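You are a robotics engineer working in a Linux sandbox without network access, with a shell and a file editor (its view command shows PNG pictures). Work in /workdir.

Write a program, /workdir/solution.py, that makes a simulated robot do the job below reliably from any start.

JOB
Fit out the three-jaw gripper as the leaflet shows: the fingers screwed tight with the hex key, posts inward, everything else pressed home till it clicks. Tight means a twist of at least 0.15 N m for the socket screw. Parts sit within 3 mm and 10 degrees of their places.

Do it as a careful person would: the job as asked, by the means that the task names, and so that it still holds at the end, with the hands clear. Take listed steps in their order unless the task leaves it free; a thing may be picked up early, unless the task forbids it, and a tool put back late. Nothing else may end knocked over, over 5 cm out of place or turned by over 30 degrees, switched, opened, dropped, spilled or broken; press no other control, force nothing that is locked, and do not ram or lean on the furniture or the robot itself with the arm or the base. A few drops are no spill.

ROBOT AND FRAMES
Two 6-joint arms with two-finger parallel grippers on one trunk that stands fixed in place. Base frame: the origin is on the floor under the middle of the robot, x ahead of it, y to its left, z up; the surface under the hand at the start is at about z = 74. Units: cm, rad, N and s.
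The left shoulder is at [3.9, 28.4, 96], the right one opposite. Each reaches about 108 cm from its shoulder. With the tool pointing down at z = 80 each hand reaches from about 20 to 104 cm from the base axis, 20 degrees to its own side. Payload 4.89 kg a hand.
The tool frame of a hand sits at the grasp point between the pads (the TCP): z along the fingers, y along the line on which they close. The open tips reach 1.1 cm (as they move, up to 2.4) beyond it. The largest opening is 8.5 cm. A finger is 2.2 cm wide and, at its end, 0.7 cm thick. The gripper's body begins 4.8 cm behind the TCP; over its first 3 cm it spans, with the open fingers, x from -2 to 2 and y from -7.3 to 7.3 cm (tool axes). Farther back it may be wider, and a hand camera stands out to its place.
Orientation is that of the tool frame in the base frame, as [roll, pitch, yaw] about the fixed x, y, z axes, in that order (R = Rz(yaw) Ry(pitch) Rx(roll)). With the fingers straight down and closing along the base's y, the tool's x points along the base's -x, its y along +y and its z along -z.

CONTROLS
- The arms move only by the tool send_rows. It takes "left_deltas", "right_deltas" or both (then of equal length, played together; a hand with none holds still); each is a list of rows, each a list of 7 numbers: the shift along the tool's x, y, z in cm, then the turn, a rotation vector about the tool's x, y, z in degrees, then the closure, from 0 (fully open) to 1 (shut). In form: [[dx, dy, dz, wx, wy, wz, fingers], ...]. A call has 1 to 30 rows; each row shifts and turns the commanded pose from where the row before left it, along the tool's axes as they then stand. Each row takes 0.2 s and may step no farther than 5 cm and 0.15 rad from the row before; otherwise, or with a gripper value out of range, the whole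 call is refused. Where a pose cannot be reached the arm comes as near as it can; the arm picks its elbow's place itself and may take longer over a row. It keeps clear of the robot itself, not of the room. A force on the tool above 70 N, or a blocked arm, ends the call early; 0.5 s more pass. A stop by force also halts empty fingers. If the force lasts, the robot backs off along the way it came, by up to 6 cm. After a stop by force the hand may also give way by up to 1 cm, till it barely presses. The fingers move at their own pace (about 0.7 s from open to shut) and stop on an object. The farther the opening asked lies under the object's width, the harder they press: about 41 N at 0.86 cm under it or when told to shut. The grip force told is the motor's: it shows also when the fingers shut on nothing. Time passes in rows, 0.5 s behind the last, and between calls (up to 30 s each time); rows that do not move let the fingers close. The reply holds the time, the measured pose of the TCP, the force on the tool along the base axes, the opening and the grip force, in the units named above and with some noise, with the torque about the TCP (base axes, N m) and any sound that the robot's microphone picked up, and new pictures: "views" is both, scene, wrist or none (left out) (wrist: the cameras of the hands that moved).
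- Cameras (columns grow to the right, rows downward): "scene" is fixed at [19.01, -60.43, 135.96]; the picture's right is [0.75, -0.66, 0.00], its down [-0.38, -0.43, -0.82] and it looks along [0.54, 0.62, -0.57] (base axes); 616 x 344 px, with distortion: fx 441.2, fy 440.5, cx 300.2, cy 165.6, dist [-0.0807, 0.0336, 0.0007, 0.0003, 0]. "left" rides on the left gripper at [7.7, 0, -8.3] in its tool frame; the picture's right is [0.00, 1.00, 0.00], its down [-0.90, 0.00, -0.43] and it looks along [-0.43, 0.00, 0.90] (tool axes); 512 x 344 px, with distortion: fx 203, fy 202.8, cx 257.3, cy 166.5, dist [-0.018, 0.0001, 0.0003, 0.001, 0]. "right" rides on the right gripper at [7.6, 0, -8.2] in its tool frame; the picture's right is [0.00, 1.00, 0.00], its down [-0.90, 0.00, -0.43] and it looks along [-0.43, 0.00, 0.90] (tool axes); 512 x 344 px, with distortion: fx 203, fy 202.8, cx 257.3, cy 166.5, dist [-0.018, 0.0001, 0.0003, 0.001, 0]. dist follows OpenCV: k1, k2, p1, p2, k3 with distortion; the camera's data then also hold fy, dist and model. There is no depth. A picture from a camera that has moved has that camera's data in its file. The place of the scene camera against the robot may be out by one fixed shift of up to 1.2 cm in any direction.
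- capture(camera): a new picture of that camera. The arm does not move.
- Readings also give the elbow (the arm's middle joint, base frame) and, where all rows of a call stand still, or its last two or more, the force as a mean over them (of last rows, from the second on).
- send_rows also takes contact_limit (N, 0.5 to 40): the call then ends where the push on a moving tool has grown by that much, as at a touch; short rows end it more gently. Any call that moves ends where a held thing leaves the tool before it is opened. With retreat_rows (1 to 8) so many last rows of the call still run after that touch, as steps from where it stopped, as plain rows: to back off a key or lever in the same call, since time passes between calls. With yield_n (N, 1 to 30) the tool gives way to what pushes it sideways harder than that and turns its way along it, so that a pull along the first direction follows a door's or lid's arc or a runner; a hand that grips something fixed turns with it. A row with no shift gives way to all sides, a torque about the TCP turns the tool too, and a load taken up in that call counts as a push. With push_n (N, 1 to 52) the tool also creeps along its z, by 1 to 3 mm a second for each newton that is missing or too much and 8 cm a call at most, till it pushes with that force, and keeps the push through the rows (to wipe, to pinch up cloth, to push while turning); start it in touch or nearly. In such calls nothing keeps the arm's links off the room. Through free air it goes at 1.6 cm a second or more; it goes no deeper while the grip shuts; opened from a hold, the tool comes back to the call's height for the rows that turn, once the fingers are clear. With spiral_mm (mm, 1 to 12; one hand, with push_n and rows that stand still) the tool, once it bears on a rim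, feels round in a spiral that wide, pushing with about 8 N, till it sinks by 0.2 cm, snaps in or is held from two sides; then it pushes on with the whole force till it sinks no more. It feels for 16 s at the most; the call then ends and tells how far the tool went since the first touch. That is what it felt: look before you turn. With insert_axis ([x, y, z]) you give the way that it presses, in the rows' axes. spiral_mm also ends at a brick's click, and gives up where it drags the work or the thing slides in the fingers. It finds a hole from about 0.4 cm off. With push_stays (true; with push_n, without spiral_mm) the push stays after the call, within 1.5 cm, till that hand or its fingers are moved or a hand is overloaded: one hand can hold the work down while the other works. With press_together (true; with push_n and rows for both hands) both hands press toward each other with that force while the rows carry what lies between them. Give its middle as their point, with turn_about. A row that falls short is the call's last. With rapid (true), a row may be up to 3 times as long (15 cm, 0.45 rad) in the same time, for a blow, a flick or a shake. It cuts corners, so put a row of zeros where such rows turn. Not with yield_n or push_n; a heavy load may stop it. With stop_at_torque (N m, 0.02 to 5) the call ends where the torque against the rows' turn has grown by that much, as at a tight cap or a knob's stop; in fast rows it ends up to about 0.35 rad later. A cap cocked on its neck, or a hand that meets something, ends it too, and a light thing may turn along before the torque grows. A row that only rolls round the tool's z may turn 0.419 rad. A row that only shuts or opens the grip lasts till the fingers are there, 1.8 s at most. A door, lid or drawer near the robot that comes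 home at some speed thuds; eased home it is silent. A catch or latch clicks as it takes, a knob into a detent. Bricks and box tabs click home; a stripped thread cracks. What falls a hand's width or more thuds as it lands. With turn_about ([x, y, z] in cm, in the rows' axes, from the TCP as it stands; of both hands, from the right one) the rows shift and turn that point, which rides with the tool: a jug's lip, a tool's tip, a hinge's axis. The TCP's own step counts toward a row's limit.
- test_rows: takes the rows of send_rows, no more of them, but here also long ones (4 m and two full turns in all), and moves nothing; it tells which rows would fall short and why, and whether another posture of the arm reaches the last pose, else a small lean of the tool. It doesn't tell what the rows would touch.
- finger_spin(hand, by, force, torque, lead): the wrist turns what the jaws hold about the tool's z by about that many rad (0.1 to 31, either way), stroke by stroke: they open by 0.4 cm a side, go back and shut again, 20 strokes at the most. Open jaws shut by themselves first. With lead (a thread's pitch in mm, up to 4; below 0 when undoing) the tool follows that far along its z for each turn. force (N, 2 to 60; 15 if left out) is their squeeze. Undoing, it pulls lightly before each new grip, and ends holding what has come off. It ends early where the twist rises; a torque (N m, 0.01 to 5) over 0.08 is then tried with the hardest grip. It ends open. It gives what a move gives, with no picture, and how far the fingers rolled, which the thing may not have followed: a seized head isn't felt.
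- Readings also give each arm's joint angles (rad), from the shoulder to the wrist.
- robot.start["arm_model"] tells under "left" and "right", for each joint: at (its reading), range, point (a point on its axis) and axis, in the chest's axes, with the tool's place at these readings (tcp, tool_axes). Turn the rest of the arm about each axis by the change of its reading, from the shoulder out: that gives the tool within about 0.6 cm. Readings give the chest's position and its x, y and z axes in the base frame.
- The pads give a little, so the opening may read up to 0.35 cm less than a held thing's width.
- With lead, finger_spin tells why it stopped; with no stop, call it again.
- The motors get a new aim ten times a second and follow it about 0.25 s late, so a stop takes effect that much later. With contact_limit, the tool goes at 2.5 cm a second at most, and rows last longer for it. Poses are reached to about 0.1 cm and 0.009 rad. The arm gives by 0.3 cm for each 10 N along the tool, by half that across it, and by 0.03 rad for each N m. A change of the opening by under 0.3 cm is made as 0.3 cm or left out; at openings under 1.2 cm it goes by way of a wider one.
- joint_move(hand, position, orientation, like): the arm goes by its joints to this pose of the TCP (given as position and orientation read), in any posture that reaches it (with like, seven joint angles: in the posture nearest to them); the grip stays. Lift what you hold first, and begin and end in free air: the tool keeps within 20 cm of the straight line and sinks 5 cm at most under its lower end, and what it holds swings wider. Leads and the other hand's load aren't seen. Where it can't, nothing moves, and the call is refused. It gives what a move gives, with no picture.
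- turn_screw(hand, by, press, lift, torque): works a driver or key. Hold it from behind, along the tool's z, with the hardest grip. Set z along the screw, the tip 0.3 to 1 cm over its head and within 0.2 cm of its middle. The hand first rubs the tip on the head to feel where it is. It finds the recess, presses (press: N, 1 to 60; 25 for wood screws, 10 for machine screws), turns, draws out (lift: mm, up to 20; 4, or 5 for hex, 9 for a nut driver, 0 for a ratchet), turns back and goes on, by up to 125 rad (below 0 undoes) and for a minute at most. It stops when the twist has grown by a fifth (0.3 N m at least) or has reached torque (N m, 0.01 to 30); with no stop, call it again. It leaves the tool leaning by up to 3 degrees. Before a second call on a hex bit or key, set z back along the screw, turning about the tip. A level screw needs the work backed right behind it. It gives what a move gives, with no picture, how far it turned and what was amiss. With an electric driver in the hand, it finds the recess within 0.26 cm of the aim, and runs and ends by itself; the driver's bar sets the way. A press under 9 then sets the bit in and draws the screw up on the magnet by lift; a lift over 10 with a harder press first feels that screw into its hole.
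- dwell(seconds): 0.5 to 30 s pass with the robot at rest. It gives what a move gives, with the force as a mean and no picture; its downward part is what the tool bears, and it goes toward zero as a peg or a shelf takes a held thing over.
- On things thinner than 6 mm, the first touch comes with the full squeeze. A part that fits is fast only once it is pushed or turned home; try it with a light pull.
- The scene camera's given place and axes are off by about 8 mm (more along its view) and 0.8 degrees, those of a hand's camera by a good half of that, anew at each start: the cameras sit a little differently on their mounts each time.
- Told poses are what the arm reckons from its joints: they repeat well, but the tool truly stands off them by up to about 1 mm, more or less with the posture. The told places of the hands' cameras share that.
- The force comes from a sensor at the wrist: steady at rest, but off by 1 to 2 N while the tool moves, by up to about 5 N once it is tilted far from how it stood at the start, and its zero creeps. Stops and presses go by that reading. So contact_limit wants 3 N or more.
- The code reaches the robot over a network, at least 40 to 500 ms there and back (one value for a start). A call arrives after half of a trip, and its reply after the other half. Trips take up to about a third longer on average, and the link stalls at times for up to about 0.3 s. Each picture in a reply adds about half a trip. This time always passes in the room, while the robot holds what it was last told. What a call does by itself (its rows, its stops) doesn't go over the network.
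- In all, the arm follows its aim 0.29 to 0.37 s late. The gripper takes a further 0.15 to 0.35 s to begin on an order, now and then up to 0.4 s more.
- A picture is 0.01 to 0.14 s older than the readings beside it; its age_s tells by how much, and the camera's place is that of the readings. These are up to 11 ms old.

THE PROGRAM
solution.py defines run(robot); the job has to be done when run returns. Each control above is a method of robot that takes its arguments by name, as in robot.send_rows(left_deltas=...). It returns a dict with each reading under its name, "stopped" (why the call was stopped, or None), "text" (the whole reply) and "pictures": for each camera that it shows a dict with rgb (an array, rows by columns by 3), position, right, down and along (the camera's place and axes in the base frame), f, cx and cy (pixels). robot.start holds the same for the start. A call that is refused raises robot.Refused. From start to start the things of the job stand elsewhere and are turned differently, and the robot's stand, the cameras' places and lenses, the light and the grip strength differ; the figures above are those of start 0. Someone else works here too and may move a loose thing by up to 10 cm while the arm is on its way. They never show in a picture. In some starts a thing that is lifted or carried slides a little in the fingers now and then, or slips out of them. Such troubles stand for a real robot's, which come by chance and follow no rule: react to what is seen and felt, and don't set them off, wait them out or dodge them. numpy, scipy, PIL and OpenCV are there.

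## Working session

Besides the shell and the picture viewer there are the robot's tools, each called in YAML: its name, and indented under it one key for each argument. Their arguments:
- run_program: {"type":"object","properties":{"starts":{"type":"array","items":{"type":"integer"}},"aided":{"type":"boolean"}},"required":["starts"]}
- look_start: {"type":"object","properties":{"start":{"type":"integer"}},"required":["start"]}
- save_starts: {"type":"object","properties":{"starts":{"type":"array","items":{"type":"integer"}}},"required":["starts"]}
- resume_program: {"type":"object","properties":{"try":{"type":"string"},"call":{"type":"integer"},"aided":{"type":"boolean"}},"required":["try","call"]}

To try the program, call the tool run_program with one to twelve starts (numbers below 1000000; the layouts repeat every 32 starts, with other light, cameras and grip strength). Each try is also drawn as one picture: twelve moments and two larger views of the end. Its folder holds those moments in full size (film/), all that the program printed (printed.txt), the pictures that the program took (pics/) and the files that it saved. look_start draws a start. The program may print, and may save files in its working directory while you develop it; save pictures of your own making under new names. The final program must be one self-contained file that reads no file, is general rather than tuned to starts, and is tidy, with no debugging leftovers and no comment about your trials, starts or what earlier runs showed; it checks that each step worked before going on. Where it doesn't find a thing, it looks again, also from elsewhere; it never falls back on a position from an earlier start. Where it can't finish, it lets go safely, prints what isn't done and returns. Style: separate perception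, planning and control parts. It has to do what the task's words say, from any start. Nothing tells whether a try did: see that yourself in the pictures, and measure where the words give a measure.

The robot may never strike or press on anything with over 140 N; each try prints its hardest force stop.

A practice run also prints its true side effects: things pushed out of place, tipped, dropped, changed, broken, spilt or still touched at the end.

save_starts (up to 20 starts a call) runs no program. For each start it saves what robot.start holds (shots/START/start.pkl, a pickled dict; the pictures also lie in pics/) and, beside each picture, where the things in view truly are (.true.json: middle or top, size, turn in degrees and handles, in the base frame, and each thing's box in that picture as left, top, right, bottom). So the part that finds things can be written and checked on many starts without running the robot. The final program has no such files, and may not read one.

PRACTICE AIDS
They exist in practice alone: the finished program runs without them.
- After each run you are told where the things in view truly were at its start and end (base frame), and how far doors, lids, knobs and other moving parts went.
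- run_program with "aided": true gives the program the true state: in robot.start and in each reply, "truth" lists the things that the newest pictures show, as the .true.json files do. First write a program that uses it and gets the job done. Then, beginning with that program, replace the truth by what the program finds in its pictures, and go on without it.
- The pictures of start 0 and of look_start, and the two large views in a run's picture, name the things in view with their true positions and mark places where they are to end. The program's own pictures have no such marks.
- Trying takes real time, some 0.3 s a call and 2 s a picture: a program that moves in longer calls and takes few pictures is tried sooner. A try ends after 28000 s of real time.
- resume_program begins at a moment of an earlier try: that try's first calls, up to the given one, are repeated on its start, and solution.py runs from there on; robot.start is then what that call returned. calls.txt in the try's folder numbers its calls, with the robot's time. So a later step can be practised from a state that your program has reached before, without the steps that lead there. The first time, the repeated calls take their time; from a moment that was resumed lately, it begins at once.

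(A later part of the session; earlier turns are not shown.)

```bash
cd /workdir && cat src/b_see.py
```

```text
# ======================================================================
# Perception
# ======================================================================

class View:
    """A hand camera's picture, with the tool pose at which it was taken."""

    def __init__(self, picture, hand, tool_pose, mount, gap):
        self.hand, self.tool, self.mount, self.gap = hand, tool_pose, mount, gap
        self.rgb = picture["rgb"].astype(np.float32)
        self.focal = vec(picture["f"], picture.get("fy", picture["f"]))
        self.centre = vec(picture["cx"], picture["cy"])
        self.dist = vec(*picture.get("dist", [0] * 5))
        self.shape = self.rgb.shape[:2]

    @property
    def camera(self):
        return self.tool @ self.mount

    def project(self, points, camera=None):
        c = (camera or self.camera).local(points)
        depth = np.maximum(c[..., 2], 0.3)
        x, y = c[..., 0] / depth, c[..., 1] / depth
        r2 = np.minimum(x * x + y * y, 4)
        k1, k2, p1, p2 = self.dist[:4]
        k = 1 + k1 * r2 + k2 * r2 * r2
        x_, y_ = np.clip(x, -2, 2), np.clip(y, -2, 2)
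        return np.stack([x * k + 2 * p1 * x_ * y_ + p2 * (r2 + 2 * x_ * x_),
                         y * k + 2 * p2 * x_ * y_ + p1 * (r2 + 2 * y_ * y_)], -1) * self.focal + self.centre

    def on_plane(self, pixels, z):
        """Where the rays through these pixels meet a level plane."""
        xy = (np.asarray(pixels, float) - self.centre) / self.focal
        ideal = xy
        for _ in range(2):
            r2 = (ideal ** 2).sum(-1, keepdims=True)
            ideal = xy / (1 + self.dist[0] * r2 + self.dist[1] * r2 * r2)
        camera = self.camera
        rays = np.concatenate([ideal, np.ones_like(ideal[..., :1])], -1) @ camera.R.T
        return camera.p + rays * ((z - camera.p[2]) / np.minimum(rays[..., 2], -1e-3))[..., None]

    def ground(self):
        return self.on_plane(np.stack(np.indices(self.shape)[::-1], -1), TABLE)

    def cover(self, solids, grow=0):
        """The pixels that these solids cover."""
        mask = np.zeros(self.shape, np.uint8)
        camera = self.camera
        for solid in solids:
            points = solid.corners()
            if camera.local(points)[:, 2].min() < 1:
                points = solid.skin(solid.half.max() / 4)
                points = points[camera.local(points)[:, 2] > 0.5]
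            if len(points) > 2:
                hull = cv2.convexHull(np.round(self.project(points) * 16).astype(np.int32))
                cv2.fillConvexPoly(mask, hull, 1, shift=4)
        if grow:
            mask = cv2.dilate(mask, cv2.getStructuringElement(cv2.MORPH_ELLIPSE, (2 * grow + 1,) * 2))
        return mask > 0

    def own_hand(self, grow=4):
        return self.cover(placed(hand_solids(self.gap)[:-1], self.tool), grow)

    def colour(self, blur):
        """Brightness, warmth (red over blue) and greenness, all as logarithms."""
        r, g, b = np.moveaxis(np.log(cv2.GaussianBlur(self.rgb, (0, 0), blur) + 4), -1, 0)
        return np.dstack([(r + g + b) / 3, r - b, g - (r + b) / 2])


def sample(image, pixels, outside=0.0):
    """Bilinear samples of an image at (column, row) places."""
    flat = np.asarray(pixels, np.float32).reshape(-1, 2)
    count = len(flat)
    flat = np.pad(flat, ((0, -count % 1024), (0, 0))).reshape(-1, 1024, 2)
    values = cv2.remap(image.astype(np.float32), flat, None, cv2.INTER_LINEAR,
                       borderMode=cv2.BORDER_CONSTANT, borderValue=(outside,) * 4)
    return values.reshape(-1, *image.shape[2:])[:count].reshape(*pixels.shape[:-1], *image.shape[2:])


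def grid(xs, ys, z=0.0):
    return np.array([(x, y, z) for x in xs for y in ys], float)


def table_colour(colour, usable):
    """The commonest warm colour among the usable pixels."""
    pixels = colour[usable][::3]
    pixels = pixels[pixels[:, 1] > 0.12]
    if len(pixels) < 200:
        raise Failed("the table is not in view")
    mode = np.median(pixels, axis=0)
    for _ in range(4):
        distance = norm((pixels - mode) / vec(0.5, 0.1, 0.04))
        mode = np.median(pixels[distance <= np.median(distance)], axis=0)
    return mode


def find_fixture(views):
    """The fixture's rough pose, by its pattern of dark, steel and bare table, and how well it fits."""
    around = grid(np.arange(-13, 10, 1.5), np.arange(-11, 31, 1.5))
    apart = clearance(FIXTURE, around)
    tops = lambda solids: np.vstack([p[p[:, 2] > p[:, 2].max() - 0.01] for p in (
        Solid(s.pose, s.half - vec(0.5, 0.5, 0), s.is_round).skin(1.3) for s in solids)])
    dark = tops([BODY, *TRAYS])
    pattern = [dark[clearance(TOWER[3:], dark) > 0.8], tops([PORT_BLOCK, *JAW_BARS]),
               around[(apart > 1) & (apart < 3)]]
    evidence = []
    for view in views:
        colour, ground, free = view.colour(1.0), view.ground(), ~view.own_hand(12)
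        table = table_colour(colour, free & (np.abs(ground[..., 1]) < 45) & (norm(ground[..., :2]) < 100))
        light, warmth = colour[..., 0] - table[0], colour[..., 1] / table[1]
        grey = np.clip(3 - 4.5 * warmth, -1, 1)
        maps = [np.minimum(grey, np.clip(-4 * light, -1, 1)), np.minimum(grey, np.clip(4 * light + 1, -1, 1)), -grey]
        evidence.append([m * free for m in maps])

    def best_of(places, yaws):
        scores = np.zeros((len(yaws), len(places)))
        for row, yaw in zip(scores, yaws):
            for view, maps in zip(views, evidence):
                for points, image in zip(pattern, maps):
                    row += sample(image, view.project(places[:, None] + points @ turn(UP, yaw).T)).mean(1)
        i, j = np.unravel_index(scores.argmax(), scores.shape)
        return Pose(places[j], turn(UP, yaws[i])), scores[i, j] / 3

    pose, _ = best_of(grid(np.arange(32, 92, 1.5), np.arange(-24, 24.1, 1.5), TABLE), [-12, 0, 12])
    near = np.arange(-2, 2.1, 0.4)
    return best_of(pose.p + grid(near, near), heading(pose.R[:, 0]) + np.arange(-8, 9, 2))


def fixture_edges():
    """Points on the fixture's sharpest edges, each with the way to the bright side of it."""
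    def rim(centre, radius, count, bright_outside=True):
        points = ring(radius, centre[2], count, centre)
        return points, unit(points - centre) * (1 if bright_outside else -1)

    def border(solid, spacing):
        points, inward = [], []
        for axis, sign in itertools.product((0, 1), (1, -1)):
            for along in np.arange(0.4 - solid.half[1 - axis], solid.half[1 - axis] - 0.3, spacing):
                q = solid.half * sign * np.eye(3)[axis] + along * np.eye(3)[1 - axis] + solid.half * UP
                points.append(solid.pose @ q)
                inward.append(-sign * solid.pose.R[:, axis])
        return np.array(points), np.array(inward)

    edges = [border(bar, 0.45) for bar in JAW_BARS] + [border(PORT_BLOCK, 0.55)]
    edges += [rim(UP * JAW_TOP, 1.4, 20, False), rim(UP * JAW_TOP, 0.85, 16)]
    for jaw in JAWS:
        edges += [rim(jaw @ vec(PIN_RADIUS, 0, JAW_TOP), 0.52, 12), rim(jaw @ vec(SCREW_RADIUS, 0, JAW_TOP), 0.38, 8)]
    return [np.vstack(column) for column in zip(*edges)]


def hidden(solids, points, eye):
    """Which points these solids hide from the eye."""
    steps = np.arange(0.4, 9, 0.4)[:, None, None]
    return clearance(solids, points + steps * unit(eye - points)).min(0) < -0.05


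def find_edges(view, image, points, across, reach):
    """Searches across each model edge for the steepest rise of the image; gives pixels, normals and rises."""
    pixels = view.project(points)
    along = unit(view.project(points + 0.02 * np.cross(across, UP)) - pixels)
    normal = np.c_[-along[:, 1], along[:, 0]]
    normal *= np.sign((normal * (view.project(points + 0.02 * across) - pixels)).sum(1))[:, None]
    offsets = np.arange(-reach - 0.75, reach + 0.76, 0.25)
    profile = sample(image, pixels[:, None] + offsets[:, None] * normal[:, None], np.nan)
    rise = np.nan_to_num(profile[:, 6:] - profile[:, :-6])
    peak, rows = np.clip(rise.argmax(1), 1, rise.shape[1] - 2), np.arange(len(rise))
    before, top, after = (rise[rows, peak + k] for k in (-1, 0, 1))
    between = np.clip(0.5 * (before - after) / np.minimum(before - 2 * top + after, -1e-6), -1, 1)
    found = pixels + (offsets[3:-3][peak] + 0.25 * between)[:, None] * normal
    return found, normal, np.where((top >= before) & (top >= after), top, 0)


def calibrate(views, fixture):
    """Fits one hand's camera mount and the fixture's pose, as that hand reckons it, to its views.

    The mount is corrected in place. Gives the fixture's pose and the share of edges that fit."""
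    points, across = fixture_edges()
    mount = views[0].mount
    greys = [cv2.GaussianBlur(view.rgb.mean(2), (0, 0), 0.6) for view in views]
    usable = []
    for view in views:
        world = fixture @ points
        blocked = sample(view.own_hand(14), view.project(world), 1) > 0
        usable.append(~blocked & ~hidden(placed(TOWER, fixture), world, view.camera.p))
    state, rough = np.zeros(11), fixture
    spread = vec(0.5, 0.5, 0.5, 0.3, 0.3, 0.3, 2, 2, 0.05, 3, 0.5)

    def poses(s):
        return CAMERA_MOUNT @ Pose(s[:3], turn(s[3:6])), rough @ Pose(s[6:9], turn(UP, s[9]))

    for reach, farthest in ((14, 22), (10, 22), (6, 22), (3, 22), (5, 60), (3.5, 60), (2.5, 60), (2, 60), (2, 60)):
        matches = []
        for view, grey, use in zip(views, greys, usable):
            found, normal, rise = find_edges(view, grey, fixture @ points[use], across[use] @ fixture.R.T, reach)
            good = (rise > 0.05 * np.median(grey)) & (norm(view.camera.p - fixture @ (UP * JAW_TOP)) < farthest)
            matches.append((points[use][good], found[good], normal[good]))

        def misfit(s):
            camera, frame = poses(s)
            errors = [((view.project(frame @ model, view.tool @ camera) - found) * normal).sum(1) + s[10]
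                      for view, (model, found, normal) in zip(views, matches)]
            return np.concatenate([*errors, np.tile(0.1 * s / spread, 4), np.tile(3 * s[8], 100)])

        state = least_squares(misfit, state, loss="cauchy", f_scale=max(0.35, reach / 6), max_nfev=8).x
        camera, fixture = poses(state)
        mount.p, mount.R = camera.p, camera.R
    fitting = np.abs(misfit(state)[:sum(len(model) for model, _, _ in matches)]) < 0.8
    return fixture, fitting.sum() / max(1, sum(use.sum() for use in usable))


@dataclass(eq=False)
class Part:
    kind: Kind
    pose: Pose
    quality: float = 0.0    # how plainly it shows, up to about 0.6
    looks: list = field(default_factory=list)

    @property
    def solids(self):
        return placed(self.kind.solids + ([KEY_SHAFT, KEY_HOLDER] if self.kind is KEY else []), self.pose)

    @property
    def plain(self):
        return self.quality > (0.1 if self.kind in (PIN, SCREW) else 0.22)

    @property
    def axis(self):
        return self.pose.R[:, 2]


def sharpness(ray):
    """How much a view from that far and that steep is worth; 1 from 25 cm straight above."""
    return (25 * np.maximum(ray[..., 2], 0) / (ray ** 2).sum(-1)) ** 3


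def plan_view(views, images, points):
    """The mean of what the views show at these points, and the weight behind it; NaN pixels do not count."""
    total, weight = np.zeros(points.shape[:-1]), np.zeros(points.shape[:-1])
    for view, image in zip(views, images):
        seen = sample(image, view.project(points), np.nan)
        w = np.isfinite(seen) * sharpness(view.camera.p - points)
        total += w * np.nan_to_num(seen)
        weight += w
    return total / (weight + 1e-6), weight


class Bench:
    """What stands fast: the fixture, the table's edges, the leaflet, and what has been mounted so far."""

    def __init__(self, fixtures, views):
        self.fixtures = fixtures
        self.frame = Pose(np.mean([f.p for f in fixtures.values()], axis=0), fixtures["left"].R)
        self.mounted, self.parts = [], []
        bare, paper = [], []
        for view in views:
            colour, free = view.colour(1.0), ~view.own_hand() & ~view.cover(placed(FIXTURE, self.frame))
            near = norm(self.frame.local(view.ground()) / vec(20, 45, 1)) < 1
            light, warmth, green = np.moveaxis(colour - table_colour(colour, free & near), -1, 0)
            bare.append(np.where(free, (np.abs(warmth) < 0.14) & (np.abs(green) < 0.05), np.nan))
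            paper.append(np.where(free, (warmth < -0.15) & (light > 0.25), np.nan))
        self.front = -self.table_end(views, bare, -X, 15, np.arange(-35, 36, 2.0))
        self.back = self.table_end(views, bare, X, 10, np.r_[32:46:1.0, -46:-32:1.0], share=0.6)
        self.left = self.table_end(views, bare, Y, 35, np.arange(-10, 16, 1.0))
        self.right = -self.table_end(views, bare, -Y, 35, np.arange(-15, 11, 1.0))
        self.leaflet = self.find_leaflet(views, paper)

    def table_end(self, views, bare, way, start, across, share=0.5):
        """How far the bare table goes from the hub in one direction."""
        steps = np.arange(start, 80, 0.5)
        points = steps[:, None, None] * way + across[:, None] * np.cross(UP, way)
        seen = plan_view(views, bare, self.frame @ points)[0].mean(1)
        return steps[np.argmax(ndimage.maximum_filter1d(seen, 5, origin=-2) < share)]

    def find_leaflet(self, views, paper):
        """The leaflet as a leaning slab on a foot, placed by the white rim along its lower edge."""
        def contrast(poses, inside, outside):
            points = np.array([pose @ np.vstack([inside, outside]) for pose in poses])
            seen = plan_view(views, paper, self.frame @ points)[0]
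            return poses[np.argmax(seen[:, :len(inside)].mean(1) - seen[:, len(inside):].mean(1))]

        along = np.arange(-15, 16, 1.5)
        edge = contrast([Pose([x, 0, 0], turn(UP, yaw)) for x in np.arange(9, 30, 0.25) for yaw in range(-16, 17)],
                        grid([0.3, 0.7], along), grid([-0.3, -1], along))
        edge = contrast([edge @ Pose([0, y, 0]) for y in np.arange(-12, 12.1, 0.5)],
                        grid([0.3, 0.7], [-20.5, -19, -17, 17, 19, 20.5]), grid([0.3, 0.7], [-25, -23, -22, 22, 23, 25]))
        slab = box(0, 33, -21.5, 21.5, -0.8, 0.3).placed(Pose(R=turn(Y, -55)))
        return placed([slab, box(-0.2, 20, -22, 22, 0, 0.6)], self.frame @ edge)

    def floor(self, points):
        """The height of what a part would lie on: the table, the base plate or a tray."""
        local = self.frame.local(points)
        height = np.zeros(local.shape[:-1])
        for solid in (PLATE, *TRAYS):
            over = (np.abs(local - solid.pose.p) < solid.half)[..., :2].all(-1)
            height[over] = 2 * solid.half[2]
        return TABLE + height

    def near_fixture(self, point, margin=2.0):
        return clearance(FIXTURE, self.frame.local(point)) < margin

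    def room(self):
        """The table, the wall at its left, the stores behind, and the leaflet."""
        return [*placed([box(self.front, 80, self.right, self.left, -10, 0),
                         box(-90, 80, self.left + 1.5, self.left + 20, -10, 150),
                         box(self.back, 80, self.right, self.left, 0, 13),
                         box(self.back + 13, 80, self.right, self.left, 0, 60)], self.frame),
                *self.leaflet]

    def obstacles(self, but=None):
        things = [part for part in self.mounted + self.parts if part is not but]
        return [*self.room(), *placed(FIXTURE, self.frame), *(s for t in things for s in t.solids)]


def smooth_over(image, weight, sigma):
    """A blur that draws only on the weighted pixels."""
    size = image.shape[1::-1]
    stack = cv2.resize(np.dstack([image * weight[..., None], weight]).astype(np.float32), None,
                       fx=0.25, fy=0.25, interpolation=cv2.INTER_AREA)
    stack = cv2.GaussianBlur(stack, (0, 0), sigma / 4) + 0.01 * cv2.GaussianBlur(stack, (0, 0), sigma)
    stack = cv2.resize(stack, size)
    return stack[..., :-1] / (stack[..., -1:] + 1e-6)


def ramp(value, none, full):
    return np.clip((value - none) / (full - none), 0, 1)


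class Look:
    """A view turned into maps of how much each pixel looks like each material, NaN where it cannot tell."""

    def __init__(self, view, bench):
        self.view, frame = view, bench.fixtures[view.hand]
        colour = view.colour(0.6)
        ground = frame.local(view.ground())
        scale = view.focal[0] / (view.camera.p[2] - TABLE)
        low = placed([PLATE, *TRAYS], frame)
        lids = [Solid(s.pose.ahead(s.half[2]), s.half * vec(1, 1, 0)) for s in low]
        on_table = ((ground[..., 0] > bench.front + 0.7) & (ground[..., 0] < bench.back - 0.5)
                    & (ground[..., 1] > bench.right + 1.5) & (ground[..., 1] < bench.left - 1.5))
        self.clear = ~view.own_hand() & ~view.cover(bench.leaflet, 2)
        tall = placed([*TOWER, NOOK], frame) + [s for part in bench.mounted for s in part.solids]
        free = self.clear & on_table & ~view.cover(tall, 2)
        table = free & ~view.cover(low, 2)
        plate = free & view.cover(lids, 2) & ~view.cover(placed(BOLTS + TRAY_HOLES, frame), 1)
        plate &= ~ndimage.binary_dilation(view.cover(low) & ~view.cover(lids))

        usual = table_colour(colour, table)
        off = np.abs(colour - usual)
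        plain = table & (off[..., 1] < 0.16) & (off[..., 2] < 0.06)
        for _ in range(2):
            base = smooth_over(colour, plain, 2.2 * scale)
            off = np.abs(colour - base)
            plain = table & (off[..., 0] < 0.3) & (off[..., 1] < 0.09) & (off[..., 2] < 0.05)
        light, warmth, green = np.moveaxis(colour - np.where(table[..., None], base, usual), -1, 0)
        dark, pale = ramp(light, -0.3, -1.1), ramp(warmth, -0.04, -0.3) * ramp(light, -0.7, -0.35)
        if plate.sum() > 50:
            shade = self.plate_shade(colour[..., 0], plate & view.cover(lids), frame, scale)
            dark = np.where(plate, ramp(shade, -0.03, -0.6), dark)
            pale = np.where(plate, ramp(shade, 0.15, 0.7) * ramp(warmth, -0.12, -0.25), pale)
        tinted = np.maximum(ramp(warmth, -0.6, -0.9), ramp(np.abs(green), 0.1, 0.2))
        yellow = ramp(green, 0.1, 0.5)
        self.maps = {name: np.where(where, value, np.nan).astype(np.float32) for name, value, where in (
            ("black", dark * (1 - ramp(warmth, 0.15, 0.4)) * (1 - tinted), table | plate),
            ("steel", pale * (1 - tinted), table | plate),
            ("blue", ramp(warmth, -0.45, -1.1), free),
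            ("red", ramp(green, -0.05, -0.35), free),
            ("amber", ramp(warmth, 0.08, 0.6) * ramp(green, 0.0, 0.05), free),
            ("yellow", yellow * ramp(green - 0.3 * warmth, -0.02, 0.05), self.clear))}

    def plate_shade(self, light, plate, frame, scale):
        """Brightness against the bare plate, which darkens toward the foot of the gripper's body."""
        points = frame.local(self.view.on_plane(np.argwhere(plate)[:, ::-1], TABLE + PLATE_TOP))
        shadow = np.zeros_like(light)
        shadow[plate] = np.exp(-np.maximum(clearance(TOWER[:2], points), 0) / 1.2)
        plain, depth = plate, 0.0
        for _ in range(4):
            smooth = smooth_over(np.dstack([light, shadow]), plain, 2 * scale)
            a, b = light - smooth[..., 0], shadow - smooth[..., 1]
            depth = np.clip((a * b)[plain].sum() / ((b * b)[plain].sum() + 1), -1.5, 0)
            shade = a - depth * b
            plain = plate & (np.abs(shade) < max(0.12, np.quantile(np.abs(shade[plate]), 0.7)))
        return shade

    def hide(self, part):
        """Takes a part that is accounted for out of the maps."""
        covered = self.view.cover(part.solids, 2)
        for image in self.maps.values():
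            image[covered] = np.nan


class Outline:
    """Scores poses of a part in one look, by how much more of its materials lies inside its outline than around it."""
    RIM = 0.45

    def __init__(self, look, kind, near):
        self.view, self.camera, self.kind = look.view, look.view.camera, kind
        corners = [solid.corners() for solid, _ in kind.pieces]
        self.corners, self.splits = np.vstack(corners), np.cumsum([len(c) for c in corners])[:-1]
        self.middles = np.array([solid.pose.p for solid, _ in kind.pieces])
        self.materials = sorted({material for _, material in kind.pieces if material})
        self.labels = [self.materials.index(material) + 2 if material else 0 for _, material in kind.pieces]
        self.per_cm = self.view.focal[0] / max(self.camera.local(near)[2], 3)
        self.fine = int(np.clip(round(28 / self.per_cm), 1, 4))
        self.per_cm *= self.fine

        reach = norm(self.corners).max() + 1.4
        pixels = self.view.project(near + reach * unit(np.array(list(itertools.product((-1, 0, 1), repeat=3)))))
        self.low = np.clip(np.floor(pixels.min(0)), 0, vec(*self.view.shape[::-1]) - 4).astype(int)
        high = np.clip(np.ceil(pixels.max(0)), self.low + 4, self.view.shape[::-1]).astype(int)
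        maps = [look.maps[name][self.low[1]:high[1], self.low[0]:high[0]] for name in self.materials]
        around = np.max([m for m, name in zip(maps, self.materials) if name != "black" or len(maps) == 1], axis=0)
        self.layers = [cv2.resize(np.dstack([np.nan_to_num(m), np.isfinite(m)]).astype(np.float32), None,
                                  fx=self.fine, fy=self.fine) for m in (around, *maps)]

    def measure(self, pose):
        """The score and the area that was seen, both in square cm."""
        pixels = (self.view.project(pose @ self.corners, self.camera) - self.low + 0.5) * self.fine - 0.5
        hulls = [cv2.convexHull(h) for h in np.split(np.round(pixels * 16).astype(np.int32), self.splits)]
        image = np.zeros(self.layers[0].shape[:2], np.uint8)
        cv2.polylines(image, hulls, True, 1, max(2, round(2 * self.RIM * self.per_cm)), shift=4)
        order = range(len(hulls))
        if self.kind.lies:
            order = np.argsort(-norm(pose @ self.middles - self.camera.p))
        for i in order:
            cv2.fillConvexPoly(image, hulls[i], self.labels[i], shift=4)
        sums = []
        for label, layer in enumerate(self.layers, 1):
            mask = cv2.compare(image, label, cv2.CMP_EQ)
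            sums.append(vec(*cv2.mean(layer, mask)[:2]) * cv2.countNonZero(mask) / self.per_cm ** 2)
        rim, (evidence, area) = sums[0], np.sum(sums[1:], axis=0)
        return evidence - area * (0.2 + (rim[0] + 0.15) / (rim[1] + 0.3)), area


def climb(score, start, steps, rounds):
    """Maximises a score by steps along each axis that are halved when none helps."""
    best, top = np.array(start, float), score(np.array(start, float))
    for halving in range(rounds):
        for _ in range(8):
            before = top
            for move in np.diag(steps) / 2 ** halving:
                for sign in (1, -1):
                    value = score(best + sign * move)
                    if value > top:
                        best, top = best + sign * move, value
                        break
            if top == before:
                break
    return best, top


def resting(kind, bench, x, y, yaw, lift=0.0, tilt=0.0):
    """The pose in which a part comes to rest there; a lying part's head points along yaw."""
    if not kind.lies:
        above = 5.5 if kind is KEY else kind.half_length
        return Pose([x, y, bench.floor(vec(x, y, 0)) + above + lift], turn(UP, yaw))
    along = np.linspace(-1, 1, 21) * kind.half_length
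    radius = kind.radius(along)
    props = bench.floor(vec(x, y, 0) + along[:, None] * towards(yaw)) + radius
    slopes = np.linspace(-0.7, 0.7, 71)
    heights = (props - slopes[:, None] * along).max(1)
    i = np.argmin(heights + slopes * np.average(along, weights=radius ** 2))
    tilt += np.degrees(np.arctan(slopes[i]))
    return Pose([x, y, heights[i] + lift], turn(UP, yaw) @ turn(Y, 90 - tilt))


def fit_part(kind, near, looks, bench, behind=0.0):
    """The resting pose near a point that fits the best of the looks best; its middle may lie behind that point."""
    first = resting(kind, bench, *near[:2], 0)
    outlines = [Outline(look, kind, first.p) for look in looks]
    worth = np.array([o.measure(first)[1] * sharpness(o.camera.p - first.p) for o in outlines])
    order = [i for i in np.argsort(-worth)[:6] if worth[i] > 0.1 * worth.max()]
    outlines = [outlines[i] for i in order]
    tower = placed(TOWER, bench.frame) if bench.near_fixture(near, 3) else []
    spine = np.linspace(-1, 1, 5)[:, None] * UP * kind.half_length

    def score(state, count=6):
        pose = resting(kind, bench, *state)
        value = sum(o.measure(pose)[0] for o in outlines[:count])
        if tower and kind.lies:
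            value -= 10 * max(0, 0.25 - clearance(tower[:2], pose @ spine).min())
        return value

    def rough(state):
        return score(state, 3)

    yaws = [0] if kind is PAD else range(0, 360, 20)
    starts = sorted(([*(near - behind * towards(yaw))[:2], yaw] for yaw in yaws), key=rough)[-2:]
    states = [climb(rough, start, [0.4, 0.4, 12], 3)[0] for start in starts]
    if len(yaws) > 1:
        states.append(climb(rough, max(states, key=score) + vec(0, 0, 180), [0.4, 0.4, 12], 3)[0])
    state = climb(score, max(states, key=score), [0.12, 0.12, 3], 3)[0]
    if kind.lies and tower and len(outlines) > 2:
        state = climb(lambda s: score(s) - 0.1 * len(outlines) * (abs(s[3]) + abs(s[4]) / 40),
                      [*state, 0, 0], [0.16, 0.16, 4, 0.2, 8], 3)[0]
    pose = resting(kind, bench, *state)
    area = sum(o.measure(pose)[1] for o in outlines)
    return Part(kind, pose, score(state) / (area + 1.0), [looks[i] for i in order])


def spots(material, height, looks, bench, count):
    """The places where the looks together show most of a material."""
    xs, ys = np.arange(bench.front, bench.back, 0.25), np.arange(bench.right, bench.left, 0.25)
    points = bench.frame @ grid(xs, ys).reshape(len(xs), len(ys), 3)
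    points[..., 2] = bench.floor(points) + height
    seen, weight = plan_view([look.view for look in looks], [look.maps[material] for look in looks], points)
    seen = ndimage.gaussian_filter(seen * weight / (weight + 0.15), 2.2)
    found = []
    while len(found) < count and seen.max() > 0.2:
        peak = points[np.unravel_index(seen.argmax(), seen.shape)]
        blob = (norm(points - peak) < 3) & (seen > 0.5 * seen.max())
        pieces = ndimage.label(blob)[0]
        blob = pieces == pieces.flat[seen.argmax()]
        found.append(np.average(points[blob], axis=0, weights=seen[blob]))
        seen[ndimage.binary_dilation(blob, iterations=3)] = 0
    return found


def find_parts(looks, bench, wanted):
    """Finds up to the wanted number of each kind, the plainest kinds first; each find hides its pixels."""
    parts = []
    for kinds, material, height, behind in (
            ([KEY], "yellow", 10, 0), ([BLUE], "blue", 0.9, 1), ([RED], "red", 0.9, 1),
            ([PAD, PUSHER], "amber", 1.2, 0), ([FINGER], "steel", 1.2, 0),
            ([PIN], "steel", 0.6, 0), ([SCREW], "black", 0.55, 0)):
        count = sum(wanted.get(kind, 0) for kind in kinds)
        fits = [fit_part(kind, near, looks, bench, behind)
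                for near in (spots(material, height, looks, bench, count + 4) if count else []) for kind in kinds]
        DEBUG.extend(fits)
        for part in sorted(fits, key=lambda part: -part.quality):
            enough = sum(p.kind is part.kind for p in parts) >= wanted.get(part.kind, 0)
            cores = np.array([solid.pose.p for solid in part.solids])
            taken = any(clearance(p.solids, cores).min() < 0.2 for p in parts)
            if part.plain and not enough and not taken:
                parts.append(part)
                for look in looks:
                    look.hide(part)
    return parts


DEBUG = []
```

```bash
cd /workdir && for f in dev_src/x_rec.py dev_src/x_dev.py dev_src/x_key.py dev_src/x_state.py dev_src/x_job.py build.py lint.py mkstate.py; do echo "#### $f"; cat $f; done
```

```text
#### dev_src/x_rec.py
import pickle, time, traceback
LOG = open('log.txt', 'w')
def log(*a): LOG.write(' '.join(map(str, a)) + '\n'); LOG.flush()
class Recorder:
    def __init__(s, robot):
        s.r = robot; s.start = robot.start; s.Refused = robot.Refused; s.n = 0; s.tag = ''; s.file = open('data.pkl', 'wb'); s.npic = 0
        s.keep(robot.start); s.truth = robot.start.get('truth')
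    def keep(s, r):
        if r.get('pictures'):
            pickle.dump((s.tag, s.n, r), s.file); s.file.flush(); s.npic += 1
            s.truth = r.get('truth')
    def __getattr__(s, name):
        def call(**kw):
            r = getattr(s.r, name)(**kw); s.n += 1
            hs = [h for h in SIDE if h + '_deltas' in kw or kw.get('hand') == h]
            opt = {k: v for k, v in kw.items() if not k.endswith('_deltas') and v != 'none'}
            t = f"#{s.n} {name if name != 'send_rows' else ''} t={r.get('clock')} {opt}"
            for h in hs:
                if h + '_position' in r:
                    R = Rotation.from_euler('xyz', r[h + '_orientation']).as_matrix(); le, ya = lean_and_yaw(h, Pose(r[h + '_position'], R))
                    t += f" | {h[0]}[{len(kw.get(h + '_deltas', []))}] {r[h + '_position']} lean{np.round(le[:2], 1).tolist()} yaw{ya:.1f} F{r[h + '_wrist_force']} Tz{r[h + '_torque'][2]} g{r[h + '_finger_gap']}/{r[h + '_gripper_force']}"
            extra = [l[:230] for l in r.get('text', '').split('\n') if not l.startswith(('stops so far', 'clock', 'left', 'right', 'chest', 'picture')) and l.strip()]
            if r.get('pictures'): t += f' PIC{s.npic}'
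            log(t, ('\n      >> ' + ' / '.join(extra)) if extra else '')
            s.keep(r)
            return r
        return call
NAME = {'key': KEY, 'blue': BLUE, 'red': RED, 'pusher': PUSHER, 'pad': PAD, 'finger': FINGER, 'pin': PIN, 'screw': SCREW}
def kind_of(t):
    w = t['name'].split(); return NAME.get(w[-1]) or (NAME.get(w[0]) if w[-1] == 'coupling' else None)
#### dev_src/x_dev.py
def print(*a): log('PRINT', *a)
class Dev(Job):
    def true(s, kind, p):
        c = [t for t in s.robot.truth or [] if kind_of(t) is kind]
        return min(c, key=lambda t: norm(vec(*t['centre']) - p)) if c else None
    def tell(s, tag, kind, p):
        t = s.true(kind, p)
        log('TRUE', tag, kind.name, np.round(s.bench.frame.local(p), 1), *(('err', np.round(p - t['centre'], 2), 'yaw', t['yaw'], 'tilt', t['tilt']) if t else ('unseen',)))
    def sight(s, part, hand, pose):
        s.robot.tag = 'sight ' + part.kind.name
        same = super().sight(part, hand, pose); s.tell(f'sight same={same} q={part.quality:.2f} head={heading(part.axis):.0f}', part.kind, part.pose.p); return same
    def peek(s, hand, tag):
        s.robot.tag = tag; s.hands.reply = dict(s.hands.reply); s.robot.capture(camera=hand)
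    def hand_over(s, giver):
        h = super().hand_over(giver); kind, held = s.held[h]; s.peek(h, 'in hand ' + kind.name); P = s.hands.pose(h); t = s.true(kind, P.p)
        log('HELD', kind.name, t and (np.round(P.local(vec(*t['centre'])) - held.p, 2), t['tilt'])); return h
    def press_home(s, hand, kind, place, R):
        proud = super().press_home(hand, kind, place, R); s.peek(hand, 'mounted ' + kind.name); s.tell(f'pressed proud={proud:.2f}', kind, (s.bench.frame @ place).p); return proud
    def mount(s, kind, place):
        log('=====', kind.name); super().mount(kind, place)
    def take_stock(s, views):
        ok = super().take_stock(views); log('STOCK', ok, [(p.kind.name[:3], round(float(p.quality), 2)) for p in s.bench.parts]); return ok
    def search(s):
        s.robot.tag = 'search'; super().search()
    def get_bearings(s):
        s.robot.tag = 'bearings'; super().get_bearings()
        log('FRAME', {h: f.p.round(2) for h, f in s.bench.fixtures.items()})
        pickle.dump({h: (f.p, f.R, s.hands.mount[h].p, s.hands.mount[h].R, 1) for h, f in s.bench.fixtures.items()}, open('cal.pkl', 'wb'))
#### dev_src/x_key.py
def run(robot):
    robot = Recorder(robot); job = Dev(robot); restore(job, 12); H = job.hands
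    job.bench.parts = [Part(KEY, Pose([54.2, -37.5, 79.5], turn(UP, 34)), 0.5)]
    try:
        for n, place in enumerate(PLACES[SCREW]):
            log('======= screw', n)
            hand = job.take_key(place)
            head = job.bench.fixtures[hand] @ place @ (UP * SCREW.half_length)
            tip = job.key_grip.held @ (-5 * UP); log('tip', tip)
            tip = tip + [vec(0,0,0), vec(0.25,0,0), vec(0,0.15,0)][n]
            mid = free_yaw(hand, head)
            def over(yaw, lift, side=0): return Pose(head + lift * UP, tool(yaw)) @ Pose(side * Y - tip)
            def state(tag):
                job.peek(hand, 'key'); job.tell(tag, SCREW, head); job.tell(tag, KEY, head); log('   depth', round(top - H.pose(hand).p[2], 2), 'tip at', (H.pose(hand) @ tip - head).round(2))
            yaw = mid + 165
            H.travel(hand, over(yaw, 1.0, 0.55), KEY_TRAVEL); H.touch(hand, over(yaw, -1.2, 0.55)); top = H.pose(hand).p[2]; state('rim')
            H.back_off(hand, 0.6)
            for k in range(6):
                yaw = mid + 165 - 12 * k
                H.go({hand: [over(yaw, 0.5)] * 2}); H.touch(hand, over(yaw, -1.0)); state(f'peck {yaw:.0f}')
                if top - H.pose(hand).p[2] > 0.38: break
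                H.push(hand, 7, spiral_mm=3); state(f'spiral {yaw:.0f}')
                if top - H.pose(hand).p[2] > 0.38: break
                H.back_off(hand, 0.6)
            else:
                log('NOT ENGAGED'); H.back_off(hand, 3); continue
            tip = H.pose(hand).local(vec(*head[:2], H.pose(hand).p[2] - tip[2])); log('tip', tip)
            for stroke in range(12):
                now = lean_and_yaw(hand, H.pose(hand))[1]
                if H.roll(hand, now - (mid - 160), tip, push_n=4, stop_at_torque=0.1): break
                end = lean_and_yaw(hand, H.pose(hand))[1]; z = H.pose(hand).p[2]
                H.back_off(hand, 1.1)
                H.go({hand: [over(end + 300, 0).at_height(z + 1.0)]})
                H.touch(hand, over(end + 300, 0).at_height(z - 0.3)); log('   re-entry', round(H.pose(hand).p[2] - z, 2))
            state('stop')
            for i in range(14):
                H.roll(hand, 3, tip, pace=1.5)
                if H.twist(hand) > 0.3: break
            state('tight')
            for i in range(3): H.roll(hand, -2, tip)
            H.back_off(hand, 2); state('out')
        job.put_key_back(); job.peek('right', 'back'); job.tell('back', KEY, job.key_grip.part.pose.p)
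    except Exception:
        log(traceback.format_exc())
#### dev_src/x_state.py
STATE={'F': {'left': ([57.50457153455026, 2.02907621197812, 74.00086785598312], [[0.9999975326347238, -0.0022214239721909126, 0.0], [0.0022214239721909126, 0.9999975326347238, 0.0], [0.0, 0.0, 0.9999999999999999]]), 'right': ([57.583602447026315, 1.9738201564056665, 73.99705320706333], [[0.9999986506704255, 0.0016427590598017234, 0.0], [-0.0016427590598017234, 0.9999986506704255, 0.0], [0.0, 0.0, 1.0]])}, 'M': {'left': ([7.956285944259657, -0.005638227675620863, -8.517570326658262], [[0.0017039853718941146, -0.9019634940647856, -0.4318089297458957], [0.9999730099457398, -0.0015491371525361503, 0.007181890707884379], [-0.00714673449274105, -0.4318095130361606, 0.901936510314093]]), 'right': ([7.490351711039211, -0.5309604908149445, -8.482244347166395], [[0.004296897910375261, -0.9003989933685562, -0.435043893658144], [0.9999657924082688, 0.0007940975126917435, 0.00823306883510986], [-0.007067579617601284, -0.43506438851051804, 0.9003716050433388]])}, 'ends': [-26.5, 25.0, 60.0, -60.5], 'leaf': [([84.91257859316521, 2.352892217491263, 87.37157515320382], [[0.5650823826862922, 0.1714600736629057, -0.807021278478513], [-0.09834545802805729, 0.9851910693563511, 0.14045186985491032], [0.8191520442889917, 0.0, 0.5735764363510459]], [16.5, 21.5, 0.55]), ([85.14035554584964, 2.31325051315517, 74.29896053152322], [[0.9851910693563513, 0.1714600736629057, 0.0], [-0.1714600736629057, 0.9851910693563511, 0.0], [0.0, 0.0, 0.9999999999999999]], [10.1, 22.0, 0.3])], 'start': {'arm_model': {'left': {'at': [0.21258, 0.08081, 0.0, 1.77325, 1.85302, 1.5708, 0.2131], 'range': [[-2.96706, 2.96706], [-1.65806, 1.95477], [0.0, 0.0], [0.03491, 2.86234], [-1.15192, 4.76475], [-2.96706, 2.96706], [-3.05433, 3.05433]],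 'point': [[6.0, 42.0, 0.0], [3.09, 28.51, 0.0], [3.09, 28.51, 0.0], [9.21, 40.59, 42.36], [46.0, 32.65, 31.41], [43.32, 20.23, 31.41], [53.08, 18.12, 21.4]], 'axis': [[0.0, 0.0, -1.0], [0.211, 0.9775, 0.0], [0.0, 0.0, 0.0], [0.211, 0.9775, 0.0], [-0.211, -0.9775, 0.0], [0.9775, -0.211, -0.001], [0.0009, -0.0001, 1.0]], 'slides': [False, False, False, False, False, False, False], 'tcp': [53.07, 18.13, 7.19], 'tool_axes': [[-1.0, -0.0004, 0.0009], [-0.0004, 1.0, 0.0001], [-0.0009, 0.0001, -1.0]]}, 'right': {'at': [0.23544, 0.09547, 0.0, 1.72683, 1.82457, 1.57167, 0.23719], 'range': [[-2.96706, 2.96706], [-1.65806, 1.95477], [0.0, 0.0], [0.03491, 2.86234], [-1.15192, 4.76475], [-2.96706, 2.96706], [-3.05433, 3.05433]], 'point': [[6.0, -42.0, 0.0], [2.78, -28.58, 0.0], [2.78, -28.58, 0.0], [9.78, -40.37, 42.31], [46.7, -31.52, 32.55], [43.74, -19.17, 32.55], [53.48, -16.84, 22.58]], 'axis': [[0.0, 0.0, 1.0], [-0.2332, 0.9724, 0.0], [0.0, 0.0, 0.0], [-0.2332, 0.9724, 0.0], [0.2332, -0.9724, 0.0], [-0.9724, -0.2332, -0.0024], [0.0026, -0.0003, -1.0]], 'slides': [False, False, False, False, False, False, False], 'tcp': [53.52, -16.85, 8.37], 'tool_axes': [[-1.0, 0.0019, -0.0026], [0.0019, 1.0, -0.0003], [0.0026, -0.0003, -1.0]]}}, 'chest position': [0.0, 0.02, 95.99], 'chest axes': [[1.0, 0.0, 0.0], [0.0, 1.0, 0.0], [0.0, 0.0, 1.0]]}}
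def restore(job,mounted):
    B=Bench.__new__(Bench); A=np.array
    B.fixtures={h:Pose(p,A(R)) for h,(p,R) in STATE['F'].items()}; B.frame=Pose(np.mean([f.p for f in B.fixtures.values()],axis=0),B.fixtures['left'].R)
    B.front,B.back,B.left,B.right=STATE['ends']; B.leaflet=[Solid(Pose(p,A(R)),h) for p,R,h in STATE['leaf']]
    B.mounted=[Part(k,B.frame@pl) for k,pls in PLACES.items() for pl in pls][:mounted]; B.parts=[]
    for h,(p,R) in STATE['M'].items(): job.hands.mount[h].p,job.hands.mount[h].R=A(p),A(R)
    job.bench=B; job.planner=Planner(B,STATE['start'])
#### dev_src/x_job.py
NAME = {'key': KEY, 'blue': BLUE, 'red': RED, 'pusher': PUSHER, 'pad': PAD, 'finger': FINGER, 'pin': PIN, 'screw': SCREW}
def kind_of(t):
    w = t['name'].split(); return NAME.get(w[-1]) or (NAME.get(w[0]) if w[-1] == 'coupling' else None)
def print(*a): log('PRINT', *a)
class Dev(Job):
    def true(s, kind, p):
        c = [t for t in s.robot.truth or [] if kind_of(t) is kind]
        return min(c, key=lambda t: norm(vec(*t['centre']) - p)) if c else None
    def tell(s, tag, kind, p):
        t = s.true(kind, p)
        log('TRUE', tag, kind.name, np.round(s.bench.frame.local(p), 1), *(('err', np.round(p - t['centre'], 2), 'yaw', t['yaw'], 'tilt', t['tilt']) if t else ('unseen',)))
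    def sight(s, part, hand, pose):
        s.robot.tag = 'sight ' + part.kind.name
        same = super().sight(part, hand, pose); s.tell(f'sight same={same} q={part.quality:.2f} head={heading(part.axis):.0f}', part.kind, part.pose.p); return same
    def look_at_pin(s, pin, hand, pose):
        H = s.hands
        for pitch in (20, 0):
            Q = s.planner.pin_viewpoint(hand, pin, (pitch,))
            if Q is None: continue
            s.robot.tag = f'pin{pitch}'
            H.travel(hand, Q.shifted(3 * UP)); H.touch(hand, Q, 5, 0.5); H.look({hand: [H.aim[hand]]})
            pickle.dump(('pinpose', s.robot.n, (pin.pose.p, pin.pose.R)), PINS); PINS.flush()
            t = s.true(PIN, pin.pose.p); H.go({hand: [Q.shifted(9 * UP)]})
        t = s.true(PIN, pin.pose.p); c = -towards(t['yaw']) @ pin.axis; log('PIN head agreement', round(c, 2), t)
        if c < 0: pin.pose.R = pin.pose.R @ turn(X, 180)
        pin.head_known = True
    def peek(s, hand, tag):
        s.robot.tag = tag; s.hands.send({hand: [np.zeros(6)]}, views='wrist')
    def hand_over(s, giver):
        h = super().hand_over(giver); kind, held = s.held[h]; s.peek(h, 'in hand ' + kind.name); P = s.hands.pose(h); t = s.true(kind, P.p)
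        log('HELD', kind.name, t and (np.round(P.local(vec(*t['centre'])) - held.p, 2), t['tilt'])); return h
    def mount(s, kind, place):
        log('=====', kind.name); super().mount(kind, place)
        h = min(SIDE, key=lambda h: norm(s.hands.aim[h].p - s.bench.frame.p)); s.peek(h, 'mounted ' + kind.name); s.tell('mounted', kind, (s.bench.frame @ place).p)
    def get_bearings(s):
        s.robot.tag = 'bearings'; super().get_bearings()
        log('FRAME', {h: f.p.round(2) for h, f in s.bench.fixtures.items()}, [(p.kind.name[:3], round(float(p.quality), 2)) for p in s.bench.parts])
        pickle.dump({h: (f.p, f.R, s.hands.mount[h].p, s.hands.mount[h].R, 1) for h, f in s.bench.fixtures.items()}, open('cal.pkl', 'wb'))
PINS = open('pins.pkl', 'wb')
def run(robot):
    robot = Recorder(robot); job = Dev(robot); t0 = time.time()
    try:
        job.get_bearings(); job.clear_round_fixture()
        for kind, places in PLACES.items():
            for place in places:
                if not job.attempt(job.mount, kind, place, tries=2): log('GAVE UP', kind.name); return
        job.make_way('left'); job.make_way('right')
    except Exception:
        log(traceback.format_exc())
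    finally: log('real', time.time() - t0, 'cpu', time.process_time())
#### build.py
import sys,glob
# build.py [extra files] -> solution.py ; always also writes core.py (without extras)
core=''.join(open(f).read() for f in sorted(glob.glob('/workdir/src/[a-z]_*.py')))
open('/workdir/core.py','w').write(core)
if len(sys.argv)>1:
    open('/workdir/solution.py','w').write(core+''.join('\n\n'+open(f).read() for f in sys.argv[1:] if f!='final'))
#### lint.py
import ast,builtins,sys,symtable
src=open('solution.py').read(); top=symtable.symtable(src,'s','exec')
G={s.get_name() for s in top.get_symbols() if s.is_assigned() or s.is_imported() or s.is_namespace()}|set(dir(builtins))
used=set()
def walk(t):
    for s in t.get_symbols():
        if s.is_global() and s.is_referenced():
            used.add(s.get_name())
            if s.get_name() not in G: print('undefined',s.get_name(),'in',t.get_name())
    for c in t.get_children(): walk(c)
walk(top)
if len(sys.argv)>1:
    print('unused globals',[n for n in G-set(dir(builtins))-used])
    T=ast.parse(src); attrs={n.attr for n in ast.walk(T) if isinstance(n,ast.Attribute)}
    print('unused methods',[f.name for c in ast.walk(T) if isinstance(c,ast.ClassDef) for f in c.body if isinstance(f,ast.FunctionDef) and f.name not in attrs and not f.name.startswith('__')])
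    print('long',[i+1 for i,l in enumerate(src.split('\n')) if len(l)>120])
#### mkstate.py
# mkstate.py rundir -> dev_src/x_state.py (bench + calibration for resumed tries)
from dev import *
import base64,zlib
d=sys.argv[1]; V,F,mount,_=calibrated(d)
ov=[v for v in V if v.tag=='bearings'][:8]
B=Bench(F,ov); st=records(d)[0][2]
ser=lambda s:(s.pose.p.tolist(),s.pose.R.tolist(),s.half.tolist())
S=dict(F={h:(F[h].p.tolist(),F[h].R.tolist()) for h in SIDE},M={h:(mount[h].p.tolist(),mount[h].R.tolist()) for h in SIDE},ends=[float(x) for x in (B.front,B.back,B.left,B.right)],leaf=[ser(s) for s in B.leaflet],
       start={k:st[k] for k in ('arm_model','chest position','chest axes')})
open('dev_src/x_state.py','w').write('STATE='+repr(S)+'''
def restore(job,mounted):
    B=Bench.__new__(Bench); A=np.array
    B.fixtures={h:Pose(p,A(R)) for h,(p,R) in STATE['F'].items()}; B.frame=Pose(np.mean([f.p for f in B.fixtures.values()],axis=0),B.fixtures['left'].R)
    B.front,B.back,B.left,B.right=STATE['ends']; B.leaflet=[Solid(Pose(p,A(R)),h) for p,R,h in STATE['leaf']]
    B.mounted=[Part(k,B.frame@pl) for k,pls in PLACES.items() for pl in pls][:mounted]; B.parts=[]
    for h,(p,R) in STATE['M'].items(): job.hands.mount[h].p,job.hands.mount[h].R=A(p),A(R)
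    job.bench=B; job.planner=Planner(B,STATE['start'])
''')
print([t for t in truths(V) if 'key' in t['name']])
```

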